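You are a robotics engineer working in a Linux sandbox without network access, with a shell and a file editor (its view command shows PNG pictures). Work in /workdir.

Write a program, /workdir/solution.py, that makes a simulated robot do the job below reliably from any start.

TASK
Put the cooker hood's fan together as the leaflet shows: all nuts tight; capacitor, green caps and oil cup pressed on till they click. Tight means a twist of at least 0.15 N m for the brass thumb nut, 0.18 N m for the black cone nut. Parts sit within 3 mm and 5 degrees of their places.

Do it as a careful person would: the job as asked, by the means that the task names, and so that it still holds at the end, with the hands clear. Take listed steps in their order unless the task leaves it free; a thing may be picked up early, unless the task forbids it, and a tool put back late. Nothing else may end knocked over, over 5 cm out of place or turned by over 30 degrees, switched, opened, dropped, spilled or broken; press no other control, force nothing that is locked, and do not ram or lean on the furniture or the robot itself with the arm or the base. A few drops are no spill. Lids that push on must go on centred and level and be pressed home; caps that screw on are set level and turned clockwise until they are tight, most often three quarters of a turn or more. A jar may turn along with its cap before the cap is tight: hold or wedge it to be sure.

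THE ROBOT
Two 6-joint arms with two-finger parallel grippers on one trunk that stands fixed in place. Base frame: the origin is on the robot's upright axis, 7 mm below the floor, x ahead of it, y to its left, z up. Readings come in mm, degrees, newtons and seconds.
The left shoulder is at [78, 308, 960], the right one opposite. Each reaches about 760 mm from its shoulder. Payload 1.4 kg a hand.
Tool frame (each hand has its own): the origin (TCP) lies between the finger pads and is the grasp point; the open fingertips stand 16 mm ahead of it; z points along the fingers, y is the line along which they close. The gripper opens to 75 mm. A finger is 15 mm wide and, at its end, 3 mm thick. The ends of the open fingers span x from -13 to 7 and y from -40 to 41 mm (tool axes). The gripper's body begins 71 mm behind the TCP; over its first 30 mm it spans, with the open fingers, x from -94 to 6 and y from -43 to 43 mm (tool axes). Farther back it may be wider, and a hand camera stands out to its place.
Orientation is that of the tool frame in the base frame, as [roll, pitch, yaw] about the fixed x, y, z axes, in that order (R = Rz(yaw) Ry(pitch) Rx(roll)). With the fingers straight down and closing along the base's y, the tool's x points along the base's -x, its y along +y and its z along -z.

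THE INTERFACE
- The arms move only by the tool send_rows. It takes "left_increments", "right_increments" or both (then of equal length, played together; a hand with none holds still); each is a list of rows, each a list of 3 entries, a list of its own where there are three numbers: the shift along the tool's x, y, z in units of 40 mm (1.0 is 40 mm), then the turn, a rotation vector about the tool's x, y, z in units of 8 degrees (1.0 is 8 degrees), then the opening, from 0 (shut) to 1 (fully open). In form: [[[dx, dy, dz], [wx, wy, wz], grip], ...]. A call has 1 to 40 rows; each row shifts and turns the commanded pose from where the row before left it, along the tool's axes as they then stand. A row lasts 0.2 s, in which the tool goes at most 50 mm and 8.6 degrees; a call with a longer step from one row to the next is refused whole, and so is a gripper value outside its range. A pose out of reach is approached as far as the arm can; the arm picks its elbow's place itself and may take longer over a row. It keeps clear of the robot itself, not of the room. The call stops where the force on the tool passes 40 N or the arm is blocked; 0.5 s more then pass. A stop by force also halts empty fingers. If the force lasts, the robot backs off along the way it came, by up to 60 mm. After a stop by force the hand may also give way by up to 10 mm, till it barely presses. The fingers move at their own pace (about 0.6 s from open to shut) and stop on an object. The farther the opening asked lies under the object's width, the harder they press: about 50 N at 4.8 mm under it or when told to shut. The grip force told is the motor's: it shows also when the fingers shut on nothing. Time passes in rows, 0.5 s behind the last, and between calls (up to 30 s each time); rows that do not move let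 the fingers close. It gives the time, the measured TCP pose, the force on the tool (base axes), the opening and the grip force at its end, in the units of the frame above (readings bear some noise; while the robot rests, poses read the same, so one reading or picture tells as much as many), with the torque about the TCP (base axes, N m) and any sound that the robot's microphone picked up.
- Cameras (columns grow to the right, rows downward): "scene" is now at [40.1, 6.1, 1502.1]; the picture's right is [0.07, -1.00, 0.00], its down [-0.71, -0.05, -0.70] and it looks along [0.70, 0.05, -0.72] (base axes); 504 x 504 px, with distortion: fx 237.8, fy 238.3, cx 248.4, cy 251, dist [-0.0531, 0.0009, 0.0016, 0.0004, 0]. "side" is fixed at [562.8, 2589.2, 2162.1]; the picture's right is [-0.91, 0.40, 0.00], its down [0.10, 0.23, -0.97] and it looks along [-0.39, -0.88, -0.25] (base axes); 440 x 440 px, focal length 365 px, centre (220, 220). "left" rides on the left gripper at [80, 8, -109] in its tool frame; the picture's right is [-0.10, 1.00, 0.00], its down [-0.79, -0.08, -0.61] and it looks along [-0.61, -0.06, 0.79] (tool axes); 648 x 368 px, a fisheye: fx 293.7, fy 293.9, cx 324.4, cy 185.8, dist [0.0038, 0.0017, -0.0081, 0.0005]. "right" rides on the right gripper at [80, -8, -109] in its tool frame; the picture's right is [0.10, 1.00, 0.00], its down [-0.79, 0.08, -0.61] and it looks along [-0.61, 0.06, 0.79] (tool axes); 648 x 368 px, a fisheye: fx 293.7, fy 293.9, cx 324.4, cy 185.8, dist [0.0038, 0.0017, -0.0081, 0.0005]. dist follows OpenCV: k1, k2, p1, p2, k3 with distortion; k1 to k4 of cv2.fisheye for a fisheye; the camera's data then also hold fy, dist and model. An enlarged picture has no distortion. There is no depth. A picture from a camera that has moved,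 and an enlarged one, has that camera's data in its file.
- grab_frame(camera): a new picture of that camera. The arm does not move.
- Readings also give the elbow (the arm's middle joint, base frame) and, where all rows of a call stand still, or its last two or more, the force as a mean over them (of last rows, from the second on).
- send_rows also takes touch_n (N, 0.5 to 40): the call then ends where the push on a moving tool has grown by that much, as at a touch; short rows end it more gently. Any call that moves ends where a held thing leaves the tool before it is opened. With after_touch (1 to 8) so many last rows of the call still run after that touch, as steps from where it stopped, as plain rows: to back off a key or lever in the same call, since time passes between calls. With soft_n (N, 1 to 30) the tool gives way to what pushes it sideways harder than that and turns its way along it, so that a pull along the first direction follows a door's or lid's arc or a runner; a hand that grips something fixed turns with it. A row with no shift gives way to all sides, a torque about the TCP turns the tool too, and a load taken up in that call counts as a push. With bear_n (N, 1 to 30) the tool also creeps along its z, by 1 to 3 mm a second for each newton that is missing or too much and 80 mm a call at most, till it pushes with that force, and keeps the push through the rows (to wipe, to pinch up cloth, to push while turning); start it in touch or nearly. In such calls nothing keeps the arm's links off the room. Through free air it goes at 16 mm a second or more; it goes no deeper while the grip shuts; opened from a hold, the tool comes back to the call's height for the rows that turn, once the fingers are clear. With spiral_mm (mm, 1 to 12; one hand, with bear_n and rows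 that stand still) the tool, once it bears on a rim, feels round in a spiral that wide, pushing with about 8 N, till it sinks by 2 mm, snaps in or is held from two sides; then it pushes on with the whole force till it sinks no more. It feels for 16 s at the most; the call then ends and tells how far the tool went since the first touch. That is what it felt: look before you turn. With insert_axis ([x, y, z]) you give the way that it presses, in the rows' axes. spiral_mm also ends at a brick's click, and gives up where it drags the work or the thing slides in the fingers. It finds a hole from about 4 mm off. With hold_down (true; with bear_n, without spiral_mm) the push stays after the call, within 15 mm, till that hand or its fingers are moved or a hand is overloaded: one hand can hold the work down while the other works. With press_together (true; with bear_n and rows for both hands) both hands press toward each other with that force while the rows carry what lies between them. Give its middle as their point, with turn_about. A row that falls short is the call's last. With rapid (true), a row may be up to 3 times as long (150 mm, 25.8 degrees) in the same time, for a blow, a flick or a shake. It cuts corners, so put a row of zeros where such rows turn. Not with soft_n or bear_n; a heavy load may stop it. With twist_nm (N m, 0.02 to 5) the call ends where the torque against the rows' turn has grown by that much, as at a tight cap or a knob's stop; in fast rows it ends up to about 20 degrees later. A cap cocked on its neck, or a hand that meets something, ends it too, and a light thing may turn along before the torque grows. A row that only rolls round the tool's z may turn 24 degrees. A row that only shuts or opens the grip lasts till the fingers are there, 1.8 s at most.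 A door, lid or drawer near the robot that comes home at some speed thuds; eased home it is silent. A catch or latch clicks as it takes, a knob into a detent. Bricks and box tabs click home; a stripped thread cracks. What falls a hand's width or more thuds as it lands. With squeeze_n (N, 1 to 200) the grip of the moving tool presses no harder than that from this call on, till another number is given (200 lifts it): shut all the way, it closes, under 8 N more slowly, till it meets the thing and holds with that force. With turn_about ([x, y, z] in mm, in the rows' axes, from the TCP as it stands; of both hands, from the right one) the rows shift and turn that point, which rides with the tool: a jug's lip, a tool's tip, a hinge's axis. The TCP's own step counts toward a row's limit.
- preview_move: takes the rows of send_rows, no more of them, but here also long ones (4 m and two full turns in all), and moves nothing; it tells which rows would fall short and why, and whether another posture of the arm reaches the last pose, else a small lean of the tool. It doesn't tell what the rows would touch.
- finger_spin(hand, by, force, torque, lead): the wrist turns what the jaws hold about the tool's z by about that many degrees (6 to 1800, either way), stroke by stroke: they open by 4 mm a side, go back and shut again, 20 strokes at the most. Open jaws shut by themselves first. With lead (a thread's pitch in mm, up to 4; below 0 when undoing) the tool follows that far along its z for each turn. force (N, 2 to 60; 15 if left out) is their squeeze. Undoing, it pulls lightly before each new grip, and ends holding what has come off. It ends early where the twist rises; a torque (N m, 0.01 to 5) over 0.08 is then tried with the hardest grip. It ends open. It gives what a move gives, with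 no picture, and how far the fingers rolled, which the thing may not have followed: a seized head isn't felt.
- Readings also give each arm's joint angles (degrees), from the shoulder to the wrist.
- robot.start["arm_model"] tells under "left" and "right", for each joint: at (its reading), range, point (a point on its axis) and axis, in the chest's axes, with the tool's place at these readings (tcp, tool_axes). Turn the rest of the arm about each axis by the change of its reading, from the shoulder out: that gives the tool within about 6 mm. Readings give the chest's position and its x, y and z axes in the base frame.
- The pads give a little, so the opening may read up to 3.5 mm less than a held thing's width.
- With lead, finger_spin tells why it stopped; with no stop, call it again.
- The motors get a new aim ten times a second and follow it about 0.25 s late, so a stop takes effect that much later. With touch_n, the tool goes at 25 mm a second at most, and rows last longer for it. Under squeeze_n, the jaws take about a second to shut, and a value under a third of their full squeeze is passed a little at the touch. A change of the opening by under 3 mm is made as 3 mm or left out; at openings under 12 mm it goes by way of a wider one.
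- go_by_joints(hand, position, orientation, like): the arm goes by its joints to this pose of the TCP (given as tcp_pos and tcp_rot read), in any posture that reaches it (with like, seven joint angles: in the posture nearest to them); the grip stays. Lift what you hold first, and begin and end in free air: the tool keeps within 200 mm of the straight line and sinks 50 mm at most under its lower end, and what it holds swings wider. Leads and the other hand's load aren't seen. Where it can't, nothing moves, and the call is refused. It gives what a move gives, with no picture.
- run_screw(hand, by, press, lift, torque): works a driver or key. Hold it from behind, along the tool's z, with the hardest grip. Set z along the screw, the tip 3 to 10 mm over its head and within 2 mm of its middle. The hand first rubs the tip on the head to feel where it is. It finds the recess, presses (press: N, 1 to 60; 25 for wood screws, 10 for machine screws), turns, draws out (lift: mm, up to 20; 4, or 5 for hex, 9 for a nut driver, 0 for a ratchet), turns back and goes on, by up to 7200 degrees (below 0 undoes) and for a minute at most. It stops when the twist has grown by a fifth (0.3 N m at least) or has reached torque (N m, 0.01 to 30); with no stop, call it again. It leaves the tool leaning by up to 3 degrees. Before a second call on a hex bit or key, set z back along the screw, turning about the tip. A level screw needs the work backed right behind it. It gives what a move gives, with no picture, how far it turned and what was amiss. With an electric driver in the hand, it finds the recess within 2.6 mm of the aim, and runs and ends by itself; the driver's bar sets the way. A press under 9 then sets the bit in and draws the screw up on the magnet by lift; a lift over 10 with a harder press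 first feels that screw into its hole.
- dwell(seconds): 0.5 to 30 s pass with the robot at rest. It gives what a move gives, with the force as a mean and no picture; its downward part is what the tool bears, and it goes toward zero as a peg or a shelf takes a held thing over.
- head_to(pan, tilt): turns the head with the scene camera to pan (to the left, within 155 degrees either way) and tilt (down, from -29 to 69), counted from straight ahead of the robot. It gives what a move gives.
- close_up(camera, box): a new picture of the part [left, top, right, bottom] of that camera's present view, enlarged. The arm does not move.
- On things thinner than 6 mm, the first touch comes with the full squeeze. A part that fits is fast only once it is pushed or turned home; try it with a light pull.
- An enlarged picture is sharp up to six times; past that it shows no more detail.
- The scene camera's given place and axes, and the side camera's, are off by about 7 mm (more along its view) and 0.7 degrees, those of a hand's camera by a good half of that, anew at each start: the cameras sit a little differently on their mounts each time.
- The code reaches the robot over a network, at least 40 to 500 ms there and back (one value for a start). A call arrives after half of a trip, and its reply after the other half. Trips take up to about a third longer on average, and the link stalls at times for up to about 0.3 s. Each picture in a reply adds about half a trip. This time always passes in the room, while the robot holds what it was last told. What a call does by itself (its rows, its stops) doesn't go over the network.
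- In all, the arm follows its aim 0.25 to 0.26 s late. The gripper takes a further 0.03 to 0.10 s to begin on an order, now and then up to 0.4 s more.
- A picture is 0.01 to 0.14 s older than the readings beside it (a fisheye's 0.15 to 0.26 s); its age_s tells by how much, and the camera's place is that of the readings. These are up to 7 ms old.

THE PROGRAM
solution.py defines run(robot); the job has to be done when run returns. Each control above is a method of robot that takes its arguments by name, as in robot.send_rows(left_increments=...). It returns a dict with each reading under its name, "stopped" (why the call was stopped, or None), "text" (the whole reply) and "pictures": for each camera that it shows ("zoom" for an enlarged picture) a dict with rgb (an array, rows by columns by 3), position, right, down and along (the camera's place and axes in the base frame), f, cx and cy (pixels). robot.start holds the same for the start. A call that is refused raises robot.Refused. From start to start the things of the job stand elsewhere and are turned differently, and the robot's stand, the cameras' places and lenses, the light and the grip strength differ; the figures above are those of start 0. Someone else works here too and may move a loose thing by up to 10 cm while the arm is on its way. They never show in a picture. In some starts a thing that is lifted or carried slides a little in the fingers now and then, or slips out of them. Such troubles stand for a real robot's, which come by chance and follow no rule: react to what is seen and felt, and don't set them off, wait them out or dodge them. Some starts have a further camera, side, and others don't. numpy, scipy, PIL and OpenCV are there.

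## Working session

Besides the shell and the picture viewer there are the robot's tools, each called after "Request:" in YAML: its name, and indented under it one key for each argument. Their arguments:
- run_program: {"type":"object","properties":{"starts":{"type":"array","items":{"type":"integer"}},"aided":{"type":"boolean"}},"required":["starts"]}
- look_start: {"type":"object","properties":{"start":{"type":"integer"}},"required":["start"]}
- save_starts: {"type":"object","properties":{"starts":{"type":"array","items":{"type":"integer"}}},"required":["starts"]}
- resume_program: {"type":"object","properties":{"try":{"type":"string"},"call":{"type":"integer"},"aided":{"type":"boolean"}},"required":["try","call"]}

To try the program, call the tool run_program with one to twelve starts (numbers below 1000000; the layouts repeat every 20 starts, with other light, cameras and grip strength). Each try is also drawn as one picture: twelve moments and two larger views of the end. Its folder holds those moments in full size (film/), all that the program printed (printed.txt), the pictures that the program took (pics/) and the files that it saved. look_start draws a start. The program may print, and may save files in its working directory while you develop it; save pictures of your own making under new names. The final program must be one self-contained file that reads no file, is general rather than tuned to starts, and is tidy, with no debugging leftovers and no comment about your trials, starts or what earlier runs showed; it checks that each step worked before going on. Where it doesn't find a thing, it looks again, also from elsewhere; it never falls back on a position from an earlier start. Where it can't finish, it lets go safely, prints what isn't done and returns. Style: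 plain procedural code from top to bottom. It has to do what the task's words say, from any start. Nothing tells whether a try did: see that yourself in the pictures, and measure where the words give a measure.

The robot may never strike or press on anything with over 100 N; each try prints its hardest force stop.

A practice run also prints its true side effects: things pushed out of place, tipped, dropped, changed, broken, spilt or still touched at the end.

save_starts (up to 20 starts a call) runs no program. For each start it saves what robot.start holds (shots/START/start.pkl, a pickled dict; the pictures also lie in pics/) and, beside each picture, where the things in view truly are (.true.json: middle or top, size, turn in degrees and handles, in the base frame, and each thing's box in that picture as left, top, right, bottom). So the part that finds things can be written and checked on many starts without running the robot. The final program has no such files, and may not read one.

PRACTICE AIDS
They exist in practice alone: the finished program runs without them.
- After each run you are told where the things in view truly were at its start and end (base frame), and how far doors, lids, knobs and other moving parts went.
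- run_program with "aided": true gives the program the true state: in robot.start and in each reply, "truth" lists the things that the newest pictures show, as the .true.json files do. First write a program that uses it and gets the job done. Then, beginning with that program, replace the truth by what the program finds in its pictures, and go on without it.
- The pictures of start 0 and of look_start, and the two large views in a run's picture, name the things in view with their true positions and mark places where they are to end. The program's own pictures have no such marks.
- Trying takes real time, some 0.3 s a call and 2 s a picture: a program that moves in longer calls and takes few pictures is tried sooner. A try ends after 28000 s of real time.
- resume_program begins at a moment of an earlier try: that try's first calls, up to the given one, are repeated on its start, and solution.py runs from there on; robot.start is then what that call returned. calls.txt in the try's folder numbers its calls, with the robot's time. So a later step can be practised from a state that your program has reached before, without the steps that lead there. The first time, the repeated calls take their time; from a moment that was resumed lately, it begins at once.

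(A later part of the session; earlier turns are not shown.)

```bash
cd /workdir && cat src/m8b_seat.py
```

```text
# ------------------------------------------------------------- seating a part

# The leaflet's steps: the kind, its places on the plate, its height over the table
# when it is home, and its height when it first meets what it goes on.
STEPS = {'capacitor': ([(89.7, -85)], 12, 22.5), 'rubber mount': (STUDS, 12, 37.6), 'motor': ([AXIS], 24, 37.6),
         'thumb nut': (STUDS, 28, 37.6), 'spacer': ([AXIS], 58, 97), 'impeller': ([AXIS], 70, 97),
         'cone nut': ([AXIS], 88, 97), 'housing': ([AXIS], 12, 26.6), 'green cap': (POSTS, 120.7, 131.6),
         'grease guard': ([AXIS], 125.7, 134), 'oil cup': ([AXIS], 153.3, 167.7)}
CLICKING = ('capacitor', 'green cap', 'oil cup')
SCREWED = {'thumb nut': 0.15, 'cone nut': 0.18}      # the twist, in N m, that counts as tight
CENTRED_ON = {'spacer': 'motor', 'impeller': 'motor', 'cone nut': 'motor', 'grease guard': 'housing',
              'oil cup': 'grease guard'}
MATING_RING = {'motor': (62, 0), 'housing': (100, 105), 'grease guard': (49, 0)}    # radius and height


def fitted(kind=None):
    return [part for part in things() if 'seat' in part and kind in (None, part['kind'])]


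def loose(kind=None):
    return [part for part in things(WORLD['plate']) if 'seat' not in part and kind in (None, part['kind'])]


def home_of(kind, place):
    """A part's place in the plate's frame."""
    if kind in CENTRED_ON:
        place = fitted(CENTRED_ON[kind])[0]['seat'][:2, 3]
    return pose(np.eye(3), (*place, STEPS[kind][1]))


def over(seat, height):
    """The pose above a seat at this height over the table."""
    return WORLD['plate']['pose'] @ pose(seat[:3, :3], (*seat[:2, 3], height))


def approach_height(kind, seat):
    """The height at which a part clears all that stands round its place."""
    standing = np.vstack([apply(part.get('seat', np.eye(4)), SHAPES[part['kind']]['skin'])
                          for part in [WORLD['plate']] + fitted()])
    near = np.hypot(*(standing - seat[:3, 3]).T[:2]) < SHAPES[kind]['girth'] + 8
    return standing[near, 2].max() + 16


def placings(hand, kind, home):
    """The cost and the azimuth on the plate of the best way to seat a part in each class of grasp."""
    top = approach_height(kind, home)
    frames = [over(home, height) for height in np.linspace(home[2, 3], top, 3 + int((top - home[2, 3]) / 45))]
    points = obstacles(near=frames[1][:3, 3] + 60 * UP)
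    best = {}
    for grasp in grasps_of(kind, UPRIGHT_TILTS):
        azimuth, tilt, side = grasp
        grip = grasp_pose(kind, grasp)
        cost = posture_cost(hand, [frame @ grip for frame in frames], open_width(kind, grasp) - 3, points, 1.5)
        if cost is not None:
            cost += abs(tilt - 12) * (1 if kind in CLICKING else 0.5)
            key = azimuth % YAW_PERIOD.get(kind, 15), tilt, side
            best[key] = min(best.get(key, (math.inf,)), (cost, azimuth))
    return best


def best_transfer(part, frame, ways):
    """The best hand and grasp with which a part goes from frame straight to its seat, or None."""
    options = []
    for hand in SIDE:
        for cost, grasp in picks(hand, part, frame, {key[1] for key in ways[hand]}):
            key = grasp[0] % YAW_PERIOD.get(part['kind'], 15), *grasp[1:]
            if key in ways[hand]:
                options.append((cost + ways[hand][key][0], hand, grasp, ways[hand][key][1] - grasp[0]))
    return min(options, default=None)


def sight_assembly(hand, view, doubt, *but):
    """Measures where the plate, with all that is on it, lies as this hand sees it."""
    plate = WORLD['plate']
    parts = [part for part in fitted() if part['home'] and all(part is not other for other in but)]
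    model = model_of('plate') + [(SHAPES[part['kind']], part['seat']) for part in parts]
    blockers = blockers_for(hand, plate, *parts)
    found = fit(view, model, plate['pose'], doubt, blockers, widths=(5, 3, 2, 1.3, 1))
    note('assembly', view['n'], found['score'], difference(found['pose'], plate['pose']))  #DEV
    DEV['assembly'] = (model, found['pose'], blockers)  #DEV
    if found['score'] > 0.35:
        plate['pose'], plate['doubt'] = found['pose'], found['doubt']
    return found['score'] > 0.35


def level_plate():
    frame = WORLD['plate']['pose']
    WORLD['plate']['pose'] = pose(rot_z(heading(frame[:3, 0])), (*frame[:2, 3], WORLD['table']))


def sight_widely(hand, *but):
    """A first, wide look at the assembly from a new posture."""
    level_plate()
    top = max([part['seat'][2, 3] for part in fitted()], default=0)
    view = photograph(hand, apply(WORLD['plate']['pose'], (10 + 0.6 * top) * UP), 200)
    seen = sight_assembly(hand, view, spread(2, 2, 1, 0.3, 0.3, 0.5), *but)
    show(view, 'wide', DEV['assembly'])  #DEV
    return seen


def sight_joint(hand, sway=0.4):
    """Looks at the held part and at its place together."""
    view = photograph_load(hand)
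    sight_assembly(hand, view, WORLD['plate']['doubt'] + spread(*[sway] * 3, *[sway / 6] * 3))
    sight_load(hand, view)
    show(view, 'joint', DEV['assembly'], (model_of(ARM[hand]['part']['kind']), tool_now(hand) @ ARM[hand]['hold']))  #DEV


def misfit(hand, seat):
    """The shift that takes the held part's holes to the tips that go into them, and the turn."""
    kind = ARM[hand]['part']['kind']
    ring = pose(np.eye(3), MATING_RING.get(kind, (0, 0))[1] * UP)
    here, goal = tool_now(hand) @ ARM[hand]['hold'] @ ring, over(seat, STEPS[kind][2]) @ ring
    error = difference(goal, here)
    if kind not in YAW_PERIOD:
        error[3:] = vector_of(swing(here[:3, 2], goal[:3, 2]))
    return error


def mating_point(hand):
    """The middle of the held part's holes, in the tool's frame."""
    return apply(ARM[hand]['hold'], MATING_RING.get(ARM[hand]['part']['kind'], (0, 0))[1] * UP)


def shift_load(hand, step, speed=6):
    tool = tool_now(hand)
    return glide(hand, shifted(turned_about(tool, apply(tool, mating_point(hand)), rotation_of(step[3:])), step[:3]), speed)


def aiming_step(hand, seat, offset):
    """By how much a turn of the shoulder joint alone would miss the place, and the joint step that mends it."""
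    kind = ARM[hand]['part']['kind']
    radius = MATING_RING.get(kind, (20,))[0]
    error = misfit(hand, seat)
    gap, hover = -error[2], 2.5 + radius * math.radians(length(error[3:5]) + tilt_of(seat))
    arc = jacobian(hand, ARM[hand]['q'], mating_point(hand))[:3, 1]
    error[:3] -= arc * error[2] / arc[2] - offset
    yaw_lever = radius * (kind in YAW_PERIOD)
    step = correction(hand, error, mating_point(hand), yaw_lever)
    step[1] += (hover - gap) / arc[2]
    step[1] *= not -1.8 < step[1] * arc[2] < 1
    return math.hypot(*error[:2], yaw_lever * math.radians(error[5]), max(0, gap - hover - 2.5)), step


def line_up(hand, seat, offset):
    """Nudges the held part till it hovers in line with its place, as the camera confirms."""
    for look in range(4):
        for _ in range(5):
            miss, step = aiming_step(hand, seat, offset)
            if miss < 0.3 + 0.1 * look:
                break
            nudge(hand, np.clip(step, -2.5, 2.5))
        sight_joint(hand)
        note('lined up', look, aiming_step(hand, seat, offset)[0], misfit(hand, seat))  #DEV
        if aiming_step(hand, seat, offset)[0] < 0.45 + 0.1 * look:
            break


def land(hand, seat, depth):
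    """Lowers the part with the shoulder joint alone, so that the other joints keep their aim."""
    arm = ARM[hand]
    rest, shoulder_joint = at_rest(hand, arm['q']), np.eye(6)[1]
    turn = (misfit(hand, seat)[2] - depth) / jacobian(hand, arm['q'], mating_point(hand))[2, 1] + 0.8
    send(hand, [rest + shoulder_joint * (drag(hand, arm['q'])[1] + turn * t) for t in np.linspace(0, 1, 8)])


def hover_over(hand, seat, offset):
    """Brings the held part square over its place, and tells whether it got there."""
    sight_joint(hand)
    for hover in (30, 8, 8):
        error = misfit(hand, seat)
        if -error[2] > hover + 6 or hover == 8 and (length(error[3:5]) > 1.2 or length(error[:2]) > 4):
            shift_load(hand, error + np.r_[hover * UP + offset, 0, 0, 0], 10)
            if -error[2] > hover + 15:
                sight_widely(hand)
    sight_joint(hand, 0.8)
    if not is_holding(hand) or length(misfit(hand, seat)[3:5]) > 6:
        return False
    line_up(hand, seat, offset)
    return True


def sight_line(hand):
    """The line from the camera to the held part, along which its place is least sure, for each level mm."""
    line = apply(tool_now(hand), mating_point(hand)) - camera_now(hand)[:3, 3]
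    return line / length(line[:2])


def slip_on(hand, seat, offset):
    """Lands the held part on its stud, shaft or rim, and tells whether it went on."""
    if not hover_over(hand, seat, offset):
        return False
    land(hand, seat, 5)
    sight_joint(hand, 1.2)
    error = misfit(hand, seat)
    note('LANDED', ARM[hand]['part']['kind'], DEV['n'], error, ARM[hand]['force'])  #DEV
    return error[2] > 2.5 and length(error[:2]) < 2.5


def start_nut(hand, seat, offset):
    """Lands a nut a little short of its thread and slides it on till it drops; tells whether it did."""
    away = sight_line(hand) * (1, 1, 0)
    if not hover_over(hand, seat, offset - 0.5 * away):
        return False
    land(hand, seat, 2)
    push(hand, 2.2 * away - 2 * UP, -2 * UP)
    sight_joint(hand, 1.2)
    error = misfit(hand, seat)[:3]
    error -= sight_line(hand) * np.clip(error @ away, -2.2, 2.2)
    note('LANDED', ARM[hand]['part']['kind'], DEV['n'], misfit(hand, seat), error, ARM[hand]['force'])  #DEV
    return error[2] > 1 and length(error[:2]) < 1.5


def wedge_in(hand, seat, offset):
    """Dips a corner of the capacitor into its socket, slides it into the socket's corner and rights it there."""
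    axes = over(seat, 0)[:3, :2]
    signs = np.where((shoulder(hand) - over(seat, 0)[:3, 3]) @ axes > 0, 1, -1)
    along, across = (axes * signs).T
    leaning = pose(rotation_of((-8 * signs[1], 5 * signs[0], 0)) @ seat[:3, :3], seat[:3, 3])
    if not hover_over(hand, leaning, offset - 2.5 * (along + across)):
        return False
    land(hand, leaning, 1)
    push(hand, *[a * along + b * across for a, b in ((2, 2), (3.5, 3.5), (5, 1), (1, 5), (2, 2))])
    sight_joint(hand, 1.2)
    tool, before = tool_now(hand), misfit(hand, seat)
    corner = min(apply(tool @ ARM[hand]['hold'], SHAPES['capacitor']['skin']), key=lambda point: point[2])
    if length(before[:2]) < 3:
        bear_along(hand, turned_about(tool, corner, rotation_of(before[3:])), 1.8 * (along + across) - 2 * UP, 1)
        push(hand, -5 * UP)
        sight_joint(hand, 1.5)
    error = misfit(hand, seat)
    note('LANDED capacitor', DEV['n'], before, error, ARM[hand]['force'])  #DEV
    return error[2] - before[2] > 2.2 and length(error[:2]) < 3


def engage(hand, seat):
    """Gets the held part started on its place. A miss leaves it at a known height, which tells how far off it was."""
    kind, offset = ARM[hand]['part']['kind'], np.zeros(3)
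    start = wedge_in if kind == 'capacitor' else start_nut if kind in SCREWED else slip_on
    for attempt in range(6):
        if start(hand, seat, offset):
            return True
        if not is_holding(hand):
            break
        sunk, line = misfit(hand, seat)[2], sight_line(hand)
        if attempt % 2 or kind == 'capacitor':
            offset = 0.3 * attempt * rot_z(137 * attempt)[:, 0]
        else:
            offset = np.clip((0.7 - sunk) / line[2], -1.8, 1.8) * line * (1, 1, 0)
        rise(hand, max(sunk, 0) + 6, 6)
    return False


def push_home(hand, seat):
    """Lowers the held part to its seat and presses it down, till it clicks if it is to click."""
    kind = ARM[hand]['part']['kind']
    _, home, entry = STEPS[kind]
    shift_load(hand, misfit(hand, seat) * (0, 0, 1, 1, 1, 0) + np.r_[(home - entry) * UP, 0, 0, 0], 5)
    for force in (8, 14, 20, 26, 31) if kind in CLICKING else (5,):
        push(hand, -force * UP)
        note('bear', force, ARM[hand]['force'], misfit(hand, seat), ARM[hand]['width'])  #DEV
        if WORLD['clicked']:
            break
    relax(hand)


def centre_guard(hand):
    """Slides the guard, by the cup that has clicked onto it, to the plate's axis; returns the cup's seat there."""
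    fitted('grease guard')[0].update(seat=pose(np.eye(3), STEPS['grease guard'][1] * UP), home=False)
    seat = pose(np.eye(3), STEPS['oil cup'][1] * UP)
    for _ in range(3):
        sight_widely(hand)
        error = misfit(hand, seat) * (1, 1, 0, 0, 0, 0)
        note('CENTRE', error)  #DEV
        if length(error) < 1.5:
            break
        nudge(hand, correction(hand, error, mating_point(hand)))
    relax(hand)
    return seat


def sight_seat(hand, part, sway):
    """Measures how a part sits on the assembly, and tells whether it is there at all."""
    kind = part['kind']
    view, blockers = photograph(hand, middle_of(part), 1.1 * SHAPES[kind]['size'] + 20), blockers_for(hand, part)
    sight_assembly(hand, view, WORLD['plate']['doubt'] + spread(*[sway] * 3, *[sway / 5] * 3), part)
    expected = over(part['goal'], part['seat'][2, 3])
    play = 0.03 * min(SHAPES[kind]['girth'], 30)
    found = fit(view, model_of(kind), expected, spread(play, play, 3, 2, 2, 1), blockers, widths=(7, 4, 2.5, 1.5, 1))
    show(view, 'seat %.2f' % found['score'], DEV['assembly'], (model_of(kind), found['pose'], blockers))  #DEV
    note('SEAT', kind, view['n'], found['score'], (invert(WORLD['plate']['pose']) @ found['pose'])[:3, 3], tilt_of(found['pose']))  #DEV
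    if found['score'] > 0.4:
        part['seat'] = invert(WORLD['plate']['pose']) @ found['pose']
    return found['score'] > 0.4


def measure_seat(hand, part):
    return sight_widely(hand, part) and sight_seat(hand, part, 0.1)


def is_centred(part):
    error = difference(part['seat'], part['goal'])
    return length(error[:2]) < 2.4 and length(error[3:]) < 4


def is_home(part):
    return is_centred(part) and part['seat'][2, 3] - part['goal'][2, 3] < 1.6


def leave_on(hand, seat):
    """Presses the held part home, unless it is to be screwed, and lets go of it."""
    part = ARM[hand]['part']
    if part['kind'] in SCREWED:
        relax(hand)
    else:
        push_home(hand, seat)
    if part['kind'] == 'oil cup' and WORLD['clicked']:
        seat = centre_guard(hand)
    let_go(hand, 18 if part['kind'] == 'housing' else 9)
    proud = max((part['pose'] - WORLD['plate']['pose'] @ seat)[2, 3], 0)
    part.update(goal=seat, seat=shifted(seat, proud * UP), home=False)
    rise(hand, 25)


def put_on(hand, seat):
    """Carries the held part to its seat, puts it on and lets go; tells whether it went on."""
    height = approach_height(ARM[hand]['part']['kind'], seat)
    WORLD['clicked'] = False
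    save_state('held%d' % DEV['calls'])  #DEV
    above = joints_for(hand, over(seat, height) @ invert(ARM[hand]['hold']), -3)
    if above is None or not (travel(hand, above) and is_holding(hand) and sight_widely(hand) and engage(hand, seat)):
        return False
    leave_on(hand, seat)
    return True
```

```bash
cd /workdir && cat src/m3_arm.py src/m4_paths.py
```

```text
# -------------------------------------------------------------- arm control

STIFFNESS = np.array([80.0, 80, 80, 10, 10, 10])      # N m for each radian
REST_BIAS = np.array([0, -0.2, -0.3, 0, 0, 0])
PAD = np.array([0.0, 0.0, 10.0])       # the middle of the finger pads, in the tool's frame
GEAR_GIVE = np.array([0.17, 0.04, 0, 0.03, 0.14, 0.11])


def take_readings(reply):
    WORLD['clock'] = reply['clock']  #DEV
    DEV['calls'] = DEV.get('calls', -1) + 1  #DEV
    for hand, arm in ARM.items():
        q = np.delete(np.array(reply[hand + '_joint angles']), 2)
        lever = jacobian(hand, q, (0, 0, 0))[:3]
        miss = reply[hand + '_tcp_pos'] - forward(hand, q)[:3, 3]
        store_joints(hand, q + np.linalg.solve(lever.T @ lever + 3 * np.eye(6), lever.T @ miss))
        arm['read'] = reply[hand + '_tcp_pos'], reply[hand + '_tcp_rot']
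        arm['width'] = reply[hand + '_width']
        arm['force'] = np.array(reply[hand + '_contact_force'])
        arm['torque'] = np.array(reply[hand + '_wrist_torque'])


def drag(hand, q):
    """By how much each joint trails its command while it slides."""
    return np.array([0.42, 0.4 + 1.2 * abs(weight_on(q)[1]), 1.15, 1.3, 1.0, 0.9]) + 0.2 * np.abs(load_sag(hand, q))


def store_joints(hand, q):
    """Keeps the joint angles, less what the gears give under the present command."""
    arm = ARM[hand]
    strain = arm.setdefault('aim', q) - q - REST_BIAS
    arm['q'] = q - GEAR_GIVE * np.clip(strain / drag(hand, q), -1, 1)


def go_by_joints(hand, position, orientation):
    """A move that also sets the command anew, so that it is known again."""
    roll, pitch, yaw = orientation
    aim = inverse(hand, pose(rot_z(yaw) @ rot_y(pitch) @ rot_x(roll), position))
    try:
        reply = WORLD['robot'].go_by_joints(hand=hand, position=list(position), orientation=list(orientation))
    except WORLD['robot'].Refused:
        note('REFUSED go_by_joints', traceback.format_exc()[-200:])  #DEV
        ARM[hand]['aim'] = ARM[hand]['q']
        return
    ARM[hand]['aim'] = ARM[hand]['q'] if aim is None else aim
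    take_readings(reply)


def send(hand, aims, **options):
    """Plays joint commands as rows, and tells whether they all ran."""
    arm = ARM[hand]
    fine = [arm['aim']]
    for aim in aims:
        step = difference(forward(hand, aim), forward(hand, fine[-1]))
        pieces = 1 + int(max(length(step[:3]) / 46, length(step[3:]) / 8.3))
        fine += list(np.linspace(fine[-1], aim, pieces + 1)[1:])
    frames = [forward(hand, aim) for aim in fine]
    steps = [invert(a) @ b for a, b in zip(frames, frames[1:])]
    rows = [[(step[:3, 3] / 40).tolist(), (vector_of(step[:3, :3]) / 8).tolist(), float(arm['opening']) / 75]
            for step in steps]
    arm['aim'] = fine[-1]
    for first in range(0, len(rows), 40):
        reply = WORLD['robot'].send_rows(**{hand + '_increments': rows[first:first + 40]}, **options)
        take_readings(reply)
        WORLD['clicked'] |= 'click' in reply['text'] or 'snap' in reply['text']
        WORLD['stop'] = reply['stopped'] or ''
        odd = [l for l in reply['text'].split('\n') if not l.startswith(('left_', 'right_', 'chest', 'head', 'clock', 'right joints', 'left joints'))]  #DEV
        if odd: note('REPLY', hand, odd)  #DEV
        if reply['stopped'] or 'out of reach' in reply['text']:
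            go_by_joints(hand, *arm['read'])
            return False
    return True


def lean(hand, q, force, point=None):
    """The extra command with which a point of the tool, by default its load's foot, pushes with this force."""
    if point is None:
        point = ARM[hand]['hold'][:3, 3] if ARM[hand]['part'] else PAD
    return jacobian(hand, q, point)[:3].T @ force * math.degrees(1) ** 2 / 1000 / STIFFNESS


def sag_per_newton(hand, q):
    return lean(hand, q, UP, apply(ARM[hand]['hold'], SHAPES[ARM[hand]['part']['kind']]['centre']))


def load_sag(hand, q):
    part = ARM[hand]['part']
    return part['weight'] * sag_per_newton(hand, q) if part and 'weight' in part else 0


def at_rest(hand, q):
    """The command that holds the joints, and the load, at q without pulling them either way."""
    return q + REST_BIAS + load_sag(hand, q)


def leading_aims(hand, path):
    """Commands that run ahead of a joint path by just what friction takes."""
    q = ARM[hand]['q']
    way = np.clip((ARM[hand]['aim'] - at_rest(hand, q)) / drag(hand, q), -1, 1)
    aims = []
    for last, q in zip([q] + list(path), path):
        way = np.clip(way + (q - last) / 0.3, -1, 1)
        aims.append(at_rest(hand, q) + way * drag(hand, q))
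    return aims


def follow(hand, path):
    aims = leading_aims(hand, path)
    done = send(hand, aims + [aims[-1], at_rest(hand, path[-1])])  #DEV
    if ARM[hand]['part'] and 'weight' in ARM[hand]['part']: note('residual', path[-1] - ARM[hand]['q'], sag_per_newton(hand, path[-1]))  #DEV
    return done  #DEV
    return send(hand, aims + [aims[-1], at_rest(hand, path[-1])])


def paced(hand, corners, speed, turn=7.8):
    """Rows along joint-space corners, of at most speed mm and turn degrees each, easing in and out."""
    dense = [corners[0]] + [q for a, b in zip(corners, corners[1:]) for q in np.linspace(a, b, 9)[1:]]
    frames = [forward(hand, q) for q in dense]
    steps = [difference(b, a) for a, b in zip(frames, frames[1:])]
    times = np.cumsum([0] + [max(length(s[:3]) / speed, length(s[3:]) / turn, 1e-6) for s in steps])
    count = math.ceil(times[-1] + 2)
    rates = np.minimum(np.minimum(np.arange(1, count + 1) / 2, np.arange(count, 0, -1) / 3.3 - 0.12), 1)
    moments = np.cumsum(rates) / rates.sum() * times[-1]
    return list(np.array([np.interp(moments, times, column) for column in np.array(dense).T]).T)


def straight(hand, start, goal):
    """Joint angles along a straight line, as far as the arm reaches."""
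    step = difference(goal, start)
    count = 1 + int(max(length(step[:3]) / 12, length(step[3:]) / 5))
    frames = [pose(rotation_of(step[3:] * t) @ start[:3, :3], start[:3, 3] + step[:3] * t)
              for t in np.linspace(0, 1, count + 1)[1:]]
    return list(itertools.takewhile(lambda q: q is not None, (joints_for(hand, f, -2.5) for f in frames)))


def glide(hand, goal, speed=12):
    """Moves the tool along a straight line."""
    corners = straight(hand, tool_now(hand), goal)
    return bool(corners) and follow(hand, paced(hand, [ARM[hand]['q']] + corners, speed))


def bear_along(hand, goal, force, speed):
    """Moves the tool along a straight line while it pushes with a force."""
    path = paced(hand, [ARM[hand]['q']] + straight(hand, tool_now(hand), goal), speed)
    return send(hand, [aim + lean(hand, q, force) for q, aim in zip(path, leading_aims(hand, path))])


def push(hand, *forces):
    """Lets the held part, or the fingertips, push with these forces in turn."""
    arm = ARM[hand]
    aims = [arm['aim']]
    for force in forces:
        strain = lean(hand, arm['q'], force)
        sliding = np.clip(strain, -1, 1) * (1 if force[2] < -1 else np.array([0, 0, 0, 1, 1, 1]))
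        aim = at_rest(hand, arm['q']) + strain + sliding * drag(hand, arm['q'])
        aims += list(np.linspace(aims[-1], aim, 4)[1:]) + [aim]
    return send(hand, aims[1:])


def nudge(hand, step):
    """Shifts sticking joints by fractions of a degree, with one short kick. Slew and elbow keep their command."""
    arm = ARM[hand]
    before = arm['q']
    anchor = np.clip(arm['aim'] - at_rest(hand, before), -1, 1) * (1, 0, 1, 0, 0, 0)
    if np.abs(step).max() > 1:
        aims = leading_aims(hand, [before + step * t for t in (0.5, 0.85, 1, 1)])
        send(hand, [np.where(step, aim, at_rest(hand, before) + anchor) for aim in aims + [at_rest(hand, before + step)]])
        return
    way = np.sign(step) * (np.abs(step) > 0.04)
    which = (way > 0).astype(int), np.arange(6)
    kick = way * (drag(hand, before) + arm['stiction'][which] + 2.1 * np.abs(step))
    send(hand, [at_rest(hand, before) + anchor + kick, at_rest(hand, before + step) + anchor])
    short = way * (before + step - arm['q'])
    note('nudge', step, arm['q'] - before)  #DEV
    arm['stiction'][which] = np.clip(arm['stiction'][which] + np.clip(0.8 * short, -0.25, 0.25), -0.8, 2)


def correction(hand, error, point, yaw_lever=0.0):
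    """The step of the shoulder and the wrist joints that removes a small error."""
    weights = np.array([1, 1, 1, 0, 0, math.radians(yaw_lever)])
    joints = [1, 3, 4, 5] if yaw_lever else [1, 3, 4]
    lever = jacobian(hand, ARM[hand]['q'], point)[:, joints] * weights[:, None]
    step = np.zeros(6)
    step[joints] = np.linalg.solve(lever.T @ lever + 0.02 * np.eye(len(joints)), lever.T @ (weights * error))
    return step


def trim(hand, goal, within=1.2, tries=4):
    """Brings the TCP the last millimetres to its goal."""
    for _ in range(tries):
        error = difference(goal, tool_now(hand))
        if length(error[:3]) < within:
            break
        nudge(hand, np.clip(correction(hand, error, (0, 0, 0)), -2, 2))


def set_jaws(hand, opening, squeeze=200):
    ARM[hand]['opening'] = min(75, opening)
    send(hand, [ARM[hand]['aim']] * (2 if squeeze == 200 else 4), squeeze_n=squeeze)


def relax(hand):
    send(hand, [at_rest(hand, ARM[hand]['q'])])
# ------------------------------------------------------------ keeping clear

# The gripper's body, its motor and wrist, the camera's stalk and the camera.
HAND_BOXES = np.array([[(-96, -45, -103), (8, 45, -66)], [(-79, -35, -215), (-9, 35, -101)],
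                       [(-12, -15, -128), (80, 15, -112)],
                       [(78, -23, -139), (98, 23, -100)], [(69, -23, -129), (107, 23, -109)]], float)
FINGER_DEPTHS = np.array([0, 3, 8, 14, 27.6, 56, 66, 73, 87])           # back from the tip
FINGER_THICKNESS = np.array([2.3, 3, 3.9, 4.9, 7.3, 19.4, 23.6, 27, 27])
FINGER_BACK = np.array([-6.3, -8.4, -11.8, -16, -25.3, -45, -59, -93, -93])
FINGER_TIP = 16.0
HOME = np.array([-25.0, -15, 100, 75, 90, 0])
BODY_CORNERS = np.vstack([box_corners(box) for box in HAND_BOXES])
FINGER_CORNERS = np.array([(x, y, FINGER_TIP - depth)
                           for depth, thickness, back in zip(FINGER_DEPTHS, FINGER_THICKNESS, FINGER_BACK)
                           for x in (7, 0, back) for y in (0, thickness)])


def finger_corners(width, side):
    return (FINGER_CORNERS + (0, width / 2, 0)) * (1, side, 1)


def gap_to_hand(points, width):
    """Least distance from the hand to points given in the tool's frame."""
    points = points[(np.abs(points - (5, 0, -100)) < (130, 95, 145)).all(axis=1)]
    if not len(points):
        return 25.0
    x, out, depth = points[:, 0], np.abs(points[:, 1]) - width / 2, FINGER_TIP - points[:, 2]
    fingers = np.max([-depth, x - 7, (np.interp(depth, FINGER_DEPTHS, FINGER_BACK) - x) * 0.82, -out,
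                      out - np.interp(depth, FINGER_DEPTHS, FINGER_THICKNESS), depth - 87], axis=0)
    boxes = np.maximum(HAND_BOXES[:, :1] - points, points - HAND_BOXES[:, 1:]).max(axis=2)
    return min(fingers.min(), boxes.min())


def gap_to_robot(points):
    """Least distance to the room that the robot keeps free round its crossbar and its shoulders."""
    x, y, z = points[:, 0], np.abs(points[:, 1]) - 300, points[:, 2]
    crossbar = np.sqrt((x - 30) ** 2 + np.maximum(y, 0) ** 2 + (z - 800) ** 2).min() - 200
    return min(crossbar, np.sqrt((x - 60) ** 2 + y ** 2 + (z - 920) ** 2).min() - 110)


def slabs():
    """The low things that lie on the table, each as its pose and its far top corner."""
    return WORLD['mats'] + [(WORLD['plate']['pose'], PLATE_SLAB)]


def gap_to_ground(points):
    """Least distance to table, mats and plate; from above, 2 mm closer counts as the same."""
    gap = points[:, 2].min() - WORLD['table'] + 2
    for frame, corner in slabs():
        local = apply(invert(frame), points)
        beside = (np.abs(local[:, :2]) - corner[:2]).max(axis=1)
        gap = min(gap, np.maximum(beside, local[:, 2] - corner[2] + 2).min())
    return gap


def pose_of(thing):
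    """A fitted part rides with the plate."""
    return WORLD['plate']['pose'] @ thing['seat'] if 'seat' in thing else thing['pose']


def middle_of(thing):
    return apply(pose_of(thing), SHAPES[thing['kind']]['centre'])


def reach_to(hand, thing):
    return length((middle_of(thing) - shoulder(hand))[:2])


def things(*but):
    """All known things that no hand holds."""
    left_out = [id(thing) for thing in but] + [id(arm['part']) for arm in ARM.values()]
    return [thing for thing in [WORLD['plate']] + WORLD['parts'] if id(thing) not in left_out]


def obstacles(*but, near=None):
    skins = [apply(pose_of(thing), SHAPES[thing['kind']]['skin']) for thing in things(*but)]
    points = np.vstack(skins + [WORLD['walls']])
    return points if near is None else points[np.linalg.norm(points - near, axis=1) < 230]


def clearance(tool, width, points, load=None):
    """Least distance of the hand, and of its load (shape and hold), from everything."""
    local = apply(invert(tool), points)
    corners = apply(tool, np.vstack([BODY_CORNERS, finger_corners(width, 1), finger_corners(width, -1)]))
    gap = min(gap_to_hand(local, width), gap_to_ground(corners), gap_to_robot(corners))
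    if load:
        shape, hold = load
        x, y, z = apply(invert(hold), local).T
        around = np.max([np.hypot(x, y) - shape['girth'], -z, z - shape['height']], axis=0)
        gap = min(gap, around.min(initial=99), gap_to_ground(apply(tool @ hold, shape['skin'][::5])))
    return gap


def load_of(hand):
    part = ARM[hand]['part']
    return part and (SHAPES[part['kind']], ARM[hand]['hold'])


def stepping_stones(hand, q):
    """Postures above and nearer than q, through which a path may go."""
    tool = tool_at(hand, q)
    outward = rot_z(-SIDE[hand] * q[0])
    stones = [np.r_[q[0], -5, 85, 60, 90, q[5] / 2], np.r_[q[0], HOME[1:]]]
    for rise, back in ((30, 0), (70, 0), (120, 0), (50, 60), (130, 60), (200, 40), (200, 130)):
        for pitch in (0, 8, 16, 28, 45):
            leaning = turned_about(tool, tool[:3, 3], rotation_of(-pitch * outward[:, 1]))
            stone = joints_for(hand, shifted(leaning, rise * UP - back * outward[:, 0]), 2)
            if stone is not None:
                stones.append(stone)
                break
    return stones


def find_path(hand, goal, margin):
    """The shortest clear way over stepping stones, as joint-space corners, or None."""
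    arm = ARM[hand]
    points, load, width = obstacles(), load_of(hand), max(arm['width'], arm['opening'])
    nodes = [arm['q'], goal] + stepping_stones(hand, arm['q']) + stepping_stones(hand, goal)
    frames = [tool_at(hand, q) for q in nodes]
    ends = [(frame[:3, 3], clearance(frame, width, points, load) - 1) for frame in frames[:2]]

    def span(i, j):
        step = difference(frames[i], frames[j])
        return length(step[:3]) + 2 * length(step[3:])

    def is_clear(i, j):
        for q in np.linspace(nodes[i], nodes[j], 2 + int(span(i, j) / 14))[1:]:
            tool = tool_at(hand, q)
            needed = min([margin] + [gap + 0.2 * length(tool[:3, 3] - end) for end, gap in ends])
            if clearance(tool, width, points, load) < needed:
                return False
        return True

    queue, reached = [(0.0, 0.0, [0])], set()
    while queue:
        _, cost, route = heapq.heappop(queue)
        here = route[-1]
        if here in reached or (here and not is_clear(route[-2], here)):
            continue
        if here == 1:
            return [nodes[i] for i in route]
        reached.add(here)
        for there in set(range(len(nodes))) - reached:
            total = cost + span(here, there) + 20
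            heapq.heappush(queue, (total + span(there, 1), total, route + [there]))
    return None


def travel(hand, goal):
    """Takes an arm to these joint angles, clear of all known things and of the other arm."""
    if goal is not HOME and np.abs(ARM[OTHER[hand]]['q'] - HOME).max() > 10:
        travel(OTHER[hand], HOME)
    for _ in range(2):
        corners = find_path(hand, goal, 22) or find_path(hand, goal, 8)
        if not corners: note('NO PATH', hand, ARM[hand]['q'], goal)  #DEV
        if not corners or follow(hand, paced(hand, corners, 40)):
            return bool(corners)
        if ARM[hand]['part'] and not is_holding(hand):
            break
        glide(hand, shifted(tool_now(hand), (8, 0, 35)))
    return False


def park():
    for hand in SIDE:
        if np.abs(ARM[hand]['q'] - HOME).max() > 10:
            travel(hand, HOME)
```

```bash
cd /workdir && cat src/m8_handle.py
```

```text
# ------------------------------------------------------ picking and setting down

# For each kind: the width that is gripped, the height of the pads on the part,
# the least height of the fingertips, and the squeeze in newtons.
GRIPS = {'capacitor': (18, 20, 14, 200), 'rubber mount': (20, 6, 2, 12), 'motor': (52, 18, 9, 200),
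         'thumb nut': (22, 12.5, 4, 200), 'spacer': (18, 6, 2, 30), 'impeller': (24, 11, 6.6, 200),
         'cone nut': (27.5, 8, 2, 200), 'housing': (3, 116, 111.6, 200), 'green cap': (16, 9, 2.5, 30),
         'grease guard': (36, 35, 31.1, 200), 'oil cup': (46, 13, 4, 30)}
COLLAR_RADIUS = 51.5
AZIMUTHS = range(0, 360, 15)
UPRIGHT_TILTS = (12, 18, 6, 24, 0, 30, 36, 42, 48, 54, -12, -24, -36)


def is_endwise(kind, grasp):
    """A grasp is its azimuth, its tilt and a side: of the housing's collar, or of another part's two ends."""
    return kind != 'housing' and grasp[2] != 0


def facing(kind, grasp):
    return rot_z(grasp[0]) @ rot_x(90 * grasp[2] * is_endwise(kind, grasp))


def grasp_pose(kind, grasp):
    """The tool's pose in the part's frame."""
    _, tilt, side = grasp
    _, height, floor, _ = GRIPS[kind]
    axes = facing(kind, grasp) @ rot_y(-tilt) @ FINGERS_DOWN
    if is_endwise(kind, grasp):
        return pose(axes, SHAPES[kind]['centre'] - axes @ PAD)
    tips = 6 * abs(axes[2, 2]) + 6.3 * abs(axes[2, 0])
    if abs(tilt) < 70:
        height = max(height, floor + tips)
    elif abs(tilt) > 110:
        height = min(height, SHAPES[kind]['height'] - 2 - tips)
    return pose(axes, height * UP + side * COLLAR_RADIUS * axes[:, 1] - axes @ PAD)


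def grip_width(kind, grasp):
    if is_endwise(kind, grasp):
        return SHAPES[kind]['height']
    return 32 if kind == 'capacitor' and grasp[0] % 180 else GRIPS[kind][0]


def open_width(kind, grasp):
    return grip_width(kind, grasp) + (20 if kind == 'housing' else 12)


def posture_cost(hand, tools, width, points, least=3.5):
    """How awkward these poses of the tool are, or None where one is out of reach or touches something."""
    joints = list(itertools.takewhile(lambda q: q is not None, (joints_for(hand, tool, 1) for tool in tools)))
    if len(joints) < len(tools):
        return None
    if min(clearance(tool, width, points) for tool in tools) < least:
        return None
    gap = min(gap_to_hand(apply(invert(tool), points), width + 4) for tool in tools)
    return 1.5 * max(0, 10 - min(map(room_in_joints, joints))) + 2 * max(0, 8 - gap) + 0.04 * abs(joints[0][5])


def levelled(part):
    """A round part's frame, spun about its axis so that its y is level."""
    frame = part['pose']
    if part['kind'] in YAW_PERIOD or abs(frame[2, 2]) > 0.997:
        return frame
    return frame @ pose(rot_z(heading(frame[2])))


def picking_pose(kind, frame, grasp):
    """The tool's pose on a loose part, raised or shifted by what the fingertips need; None if that is too much."""
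    tool = frame @ grasp_pose(kind, grasp)
    tips = np.vstack([finger_corners(width, side)[:12] for side in (1, -1)
                      for width in (grip_width(kind, grasp), open_width(kind, grasp))])
    by_curved_sides = kind != 'capacitor' and abs(frame[2, 2]) < 0.7 and not is_endwise(kind, grasp)
    highest = min(apply(tool, PAD)[2] + (-1 if by_curved_sides else 4.5), apply(frame, SHAPES[kind]['skin'])[:, 2].max() - 4)
    for rise in np.arange(0, max(highest - apply(tool, tips)[:, 2].min(), 0.1), 0.5):
        for aside in (0, 1, -1):
            moved = shifted(tool, rise * UP + aside * min(3 * rise, 3.5) * np.cross(tool[:3, 1], UP))
            if gap_to_ground(apply(moved, tips)) > 3.6 - WORLD['slack']:
                return moved
    return None


def pick_cost(hand, kind, frame, grasp, points):
    nominal = frame @ grasp_pose(kind, grasp)
    if abs(nominal[2, 1]) > 0.45 or joints_for(hand, nominal) is None:
        return None
    if is_endwise(kind, grasp) and frame[2, :3] @ facing(kind, grasp)[:, 0] > -0.8:
        return None
    tool = picking_pose(kind, frame, grasp)
    if tool is None:
        return None
    tools = [shifted(tool, rise * UP) for rise in (0, 12, 28)]
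    cost = posture_cost(hand, tools, open_width(kind, grasp), points, (2.3 if kind in BIG_KINDS else 3.5) - WORLD['slack'])
    return cost and (cost + 2 * length((tool - nominal)[:3, 3]) + 0.3 * abs(angle_between(tool[:3, 0], UP) - 102)
                     + 15 * abs(tool[2, 1]) + 10 * is_endwise(kind, grasp))


def grasps_of(kind, tilts):
    azimuths = range(0, 360, 90) if kind == 'capacitor' else AZIMUTHS
    sides = (1, -1) if kind == 'housing' else (0,)
    endwise = itertools.product((0, 90, 180, 270), [tilt for tilt in tilts if tilt > 0], (1, -1))
    return list(itertools.product(azimuths, tilts, sides)) + list(endwise) * (90 in tilts)


def picks(hand, part, frame, tilts, *but):
    """The grasps with which this hand can take a part that lies at frame, the best first."""
    points = obstacles(*but, *[part] * (part['kind'] not in BIG_KINDS), near=frame[:3, 3])
    costs = [(pick_cost(hand, part['kind'], frame, grasp, points), grasp) for grasp in grasps_of(part['kind'], tilts)]
    return sorted(item for item in costs if item[0] is not None)


def sight_part(hand, part, extra):
    """Refines a loose part's pose from where the hand is now; tells whether it is there."""
    kind = part['kind']
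    view, blockers = photograph(hand, middle_of(part), SHAPES[kind]['size'] + 12), blockers_for(hand, part)
    found = fit(view, model_of(kind), part['pose'], part['doubt'] + extra, blockers, widths=(7, 4, 2.5, 1.5, 1))
    note('sight part', view['n'], found['score'], difference(found['pose'], part['pose']))  #DEV
    show(view, 'part %.2f' % found['score'], (model_of(kind), found['pose'], blockers))  #DEV
    if found['score'] > 0.45:
        part['pose'], part['doubt'] = found['pose'], found['doubt']
    return found['score'] > 0.45


def in_base_axes(tool, doubt):
    axes = np.kron(np.eye(2), tool[:3, :3])
    return axes @ doubt @ axes.T


def sight_load(hand, view):
    """Measures how the part sits in the fingers, where it may have slid or turned."""
    arm = ARM[hand]
    tool, model = tool_now(hand), model_of(arm['part']['kind'])
    expected, blockers = tool @ arm['hold'], blockers_for(hand)[:-1]
    found = fit(view, model, expected, in_base_axes(tool, spread(0.6, 0.4, 0.6, 0.6, 1.5, 0.6)), blockers, expected)
    if found['score'] < arm['sharpness'] - 0.08:
        doubt = in_base_axes(tool, spread(3, 0.5, 3, 2, 6, 2))
        turned = [turned_about(expected, apply(tool, PAD), rotation_of(turn * tool[:3, 1])) for turn in (-16, -8, 0, 8, 16)]
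        fits = [fit(view, model, frame, doubt, blockers, widths=(9, 6, 4, 2.5, 1.5, 1)) for frame in turned]
        best = max(fits, key=lambda other: other['support'])
        found = best if best['score'] > found['score'] + 0.04 else found
    note('load', view['n'], found['score'], difference(invert(tool) @ found['pose'], arm['hold']))  #DEV
    arm['hold'], arm['sharpness'] = invert(tool) @ found['pose'], found['score']
    return found['score'] > 0.35


def photograph_load(hand):
    shape, hold = load_of(hand)
    return photograph(hand, apply(tool_now(hand) @ hold, 0.4 * shape['centre']), 1.1 * shape['size'] + 16)


def is_holding(hand):
    """Whether the part is still between the fingers. If not, it is taken to lie below them."""
    arm = ARM[hand]
    if arm['part'] and abs(arm['width'] - arm['held_width']) > min(3.5, 0.6 * arm['held_width']):
        note('LOST', arm['part']['kind'], arm['width'], arm['held_width'])  #DEV
        let_go(hand, 12)
    return arm['part'] is not None


def close_on(hand, part, width, squeeze):
    """Shuts the jaws on a part, and tells whether they hold something of this width."""
    arm = ARM[hand]
    set_jaws(hand, 0, squeeze)
    note('closed', part['kind'], arm['width'], width)  #DEV
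    if not max(0.6, width - 4.5) < arm['width'] < width + 2.5:
        set_jaws(hand, width + 12)
        return False
    arm.update(part=part, hold=invert(tool_now(hand)) @ pose_of(part), held_width=arm['width'], sharpness=0.75)
    return True


def let_go(hand, extra):
    arm = ARM[hand]
    part, arm['part'] = arm['part'], None
    part['pose'], part['doubt'] = tool_now(hand) @ arm['hold'], spread(1, 1, 1, 3, 3, 3)
    set_jaws(hand, arm['held_width'] + extra)


def rise(hand, height, speed=12):
    return glide(hand, shifted(tool_now(hand), height * UP), speed)


def lift(hand, height):
    """Raises the hand, and learns a big part's weight from how far the arm falls short."""
    part, goal = ARM[hand]['part'], shifted(tool_now(hand), height * UP)
    wanted = joints_for(hand, goal, -2.5)
    for _ in range(3):
        glide(hand, goal)
        if wanted is None or part is None or part['kind'] not in BIG_KINDS:
            break
        sag = sag_per_newton(hand, wanted)
        extra = sag @ (wanted - ARM[hand]['q']) / (sag @ sag)
        part['weight'] = min(max(part.get('weight', 0) + extra, 0), 10)
        note('weight', part['weight'], wanted - ARM[hand]['q'], sag)  #DEV
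        if extra < 1.5:
            break


def take_hold(hand, part, grasp):
    """Grips a part where it lies; tells whether the hand has it."""
    arm, kind = ARM[hand], part['kind']
    note('PICK', hand, kind, grasp, part['pose'][:3, 3])  #DEV
    arm['opening'] = open_width(kind, grasp)
    grip = invert(part['pose']) @ picking_pose(kind, part['pose'], grasp)
    if not travel(hand, joints_for(hand, shifted(part['pose'] @ grip, 28 * UP))):
        return False
    if not sight_part(hand, part, spread(2, 2, 1, 1, 1, 1)):
        return False
    arrived = glide(hand, part['pose'] @ grip, 8)
    trim(hand, part['pose'] @ grip, 1)
    if arrived and sight_part(hand, part, spread(1, 1, 0.3, 0.5, 0.5, 0.5)):
        trim(hand, part['pose'] @ grip, 0.8)
        note('at grasp', difference(part['pose'] @ grip, tool_now(hand)))  #DEV
        if close_on(hand, part, grip_width(kind, grasp), GRIPS[kind][3]):
            pads = apply(arm['hold'] @ grip, PAD)
            squared = turned_about(arm['hold'], pads, swing((arm['hold'] @ grip)[:3, 1], (0, 1, 0)))
            arm['hold'] = shifted(squared, (0, -pads[1], 0))
            view = photograph_load(hand)
            sight_load(hand, view)
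            show(view, 'held', (model_of(kind), tool_now(hand) @ arm['hold']))  #DEV
            return True
    rise(hand, 28)
    return False


def pick(hand, part, grasp):
    if take_hold(hand, part, grasp):
        lift(hand, 28)
    return is_holding(hand)


def free_spots(part, hands):
    """Flat places with room for a part, those that suit these hands first."""
    shape = SHAPES[part['kind']]
    girth = shape['girth' if part['kind'] in BIG_KINDS else 'size']
    foot = min(girth, 81)
    points = obstacles(part)
    needed = np.where(points[:, 2] > WORLD['table'] + 55, girth, foot)
    spots = []
    for depth in np.arange(WORLD['edge'], WORLD['foot'][1], 25):
        for across in np.arange(WORLD['right'] - 125, WORLD['left'], 25):
            spot = apply(WORLD['bench'], (depth, across, 0))
            room = (np.hypot(*(points - spot).T[:2]) - needed).min()
            levels = levels_near(spot, foot + 12)
            off_plate = np.abs(apply(invert(WORLD['plate']['pose']), spot)[:2]).max() > PLATE_SLAB[0]
            if room > 22 and len(levels) == 1 and off_plate and abs(across) > 130 + girth and on_bench(spot, foot + 45):
                strain = sum(abs(length((spot - shoulder(hand))[:2]) - 370) for hand in hands)
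                spots.append((strain - 2 * min(room, 90), (*spot[:2], levels[0])))
    chosen = []
    for _, spot in sorted(spots):
        if all(math.dist(spot, other) > 45 for other in chosen):
            chosen.append(np.array(spot))
    return chosen[:14]


def setting_down(hand, part, grasp, quarters, spots, wanted):
    """Where a part in this grasp can be set down so that wanted holds: the tool's pose, or None.

    quarters is 0 for upright, 1 or -1 for on its side, and 2 or -2 for upside down.
    """
    kind = part['kind']
    tilt = grasp[1]
    exact = tilt - 90 * quarters
    pitches = [pitch for pitch in dict.fromkeys((exact, min(max(exact, -35), 46)))
               if abs(pitch - exact) < (3 if kind in BIG_KINDS else 14) and -46 < pitch < 70]
    if is_endwise(kind, grasp) and quarters != 1:
        return None
    grip, centre = grasp_pose(kind, grasp), SHAPES[kind]['centre']
    for spot, pitch in itertools.product(spots, pitches):
        points = obstacles(part, near=spot)
        for yaw in heading(spot - shoulder(hand)) + np.array([0, 25, -25, 50, -50, 75, -75, 100, -100]):
            released, resting = [rot_z(yaw) @ rot_y(angle) @ facing(kind, grasp).T for angle in (tilt - pitch, 90 * quarters)]
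            tool = pose(released, spot + resting_height(kind, released) * UP - released @ centre) @ grip
            frame = pose(resting, spot + resting_height(kind, resting) * UP - resting @ centre)
            cost = posture_cost(hand, [shifted(tool, height * UP) for height in (2.5, 30)], open_width(kind, grasp), points)
            if cost is not None and cost < 12 and wanted(frame):
                return tool @ invert(grip)
    return None


def set_down(hand, frame):
    """Sets the held part down at frame and lets go of it."""
    arm = ARM[hand]
    note('SET DOWN', hand, frame[:3, 3], tilt_of(frame))  #DEV
    skin = SHAPES[arm['part']['kind']]['skin']
    level = apply(frame, skin)[:, 2].min()
    above = joints_for(hand, shifted(frame @ invert(arm['hold']), 22 * UP), -3)
    if above is None or not travel(hand, above) or not is_holding(hand):
        return
    sight_load(hand, photograph_load(hand))
    for _ in range(2):
        tool = tool_now(hand)
        corners = np.vstack([BODY_CORNERS, finger_corners(arm['width'], 1), finger_corners(arm['width'], -1)])
        drop = min(apply(tool @ arm['hold'], skin)[:, 2].min() - level, gap_to_ground(apply(tool, corners)) - 2.5)
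        if drop > 4:
            rise(hand, 1 - drop, 6)
        else:
            trim(hand, shifted(tool, -drop * UP), 0.6, 2)
    let_go(hand, 12)
    rise(hand, 30)


def tilts_near(frame):
    return [tilt for tilt in range(-174, 181, 6) if abs(abs(tilt) - tilt_of(frame)) < 56]


def regrasp(part, placers, wanted):
    """Takes a part and sets it down nearer to upright, or else where it is easier to get at."""
    frame = part['pose'] = levelled(part)
    lying = round(tilt_of(frame) / 90)
    options = {hand: picks(hand, part, frame, tilts_near(frame)) for hand in SIDE}

    def can_be_turned_up(at):
        tilts = (48, 54, -48, -42) if tilt_of(at) < 135 else (144, 138, -138, -132)
        return any(picks(hand, part, at, tilts) for hand in placers)

    aims = [(0, wanted), (1, can_be_turned_up), (2, can_be_turned_up)][:lying + 1] + [(lying, lambda at: True)]
    for turns, suits in aims:
        for hand in sorted(SIDE, key=lambda hand: options[hand][:1] or [(999,)]):
            spots = free_spots(part, {hand, placers[0]}) if options[hand] else []
            best = {grasp[1:]: (cost, grasp) for cost, grasp in reversed(options[hand])}
            for _, grasp in sorted(best.values()):
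                target = setting_down(hand, part, grasp, turns if grasp[1] > 0 else -turns, spots, suits)
                if target is not None:
                    if pick(hand, part, grasp):
                        set_down(hand, target)
                    return True
    note('NO REGRASP', part['kind'], {hand: len(options[hand]) for hand in SIDE})  #DEV
    return False


def move_away(part):
    hands = sorted(SIDE, key=lambda hand: reach_to(hand, part))
    return not inspect(part) or regrasp(part, hands, lambda at: length((at - part['pose'])[:2, 3]) > 90)


def make_room_for(part):
    """Moves the loose neighbour that keeps most grasps off a part."""
    frame = levelled(part)

    def grasps_without(*others):
        return sum(len(picks(hand, part, frame, tilts_near(frame), *others)) for hand in SIDE)

    def distance(other):
        return length(middle_of(other) - middle_of(part)) - SHAPES[other['kind']]['girth']

    others = sorted([other for other in loose() if other is not part and distance(other) < 170], key=distance)
    if grasps_without(*others) > grasps_without():
        move_away(max(others, key=grasps_without))
```

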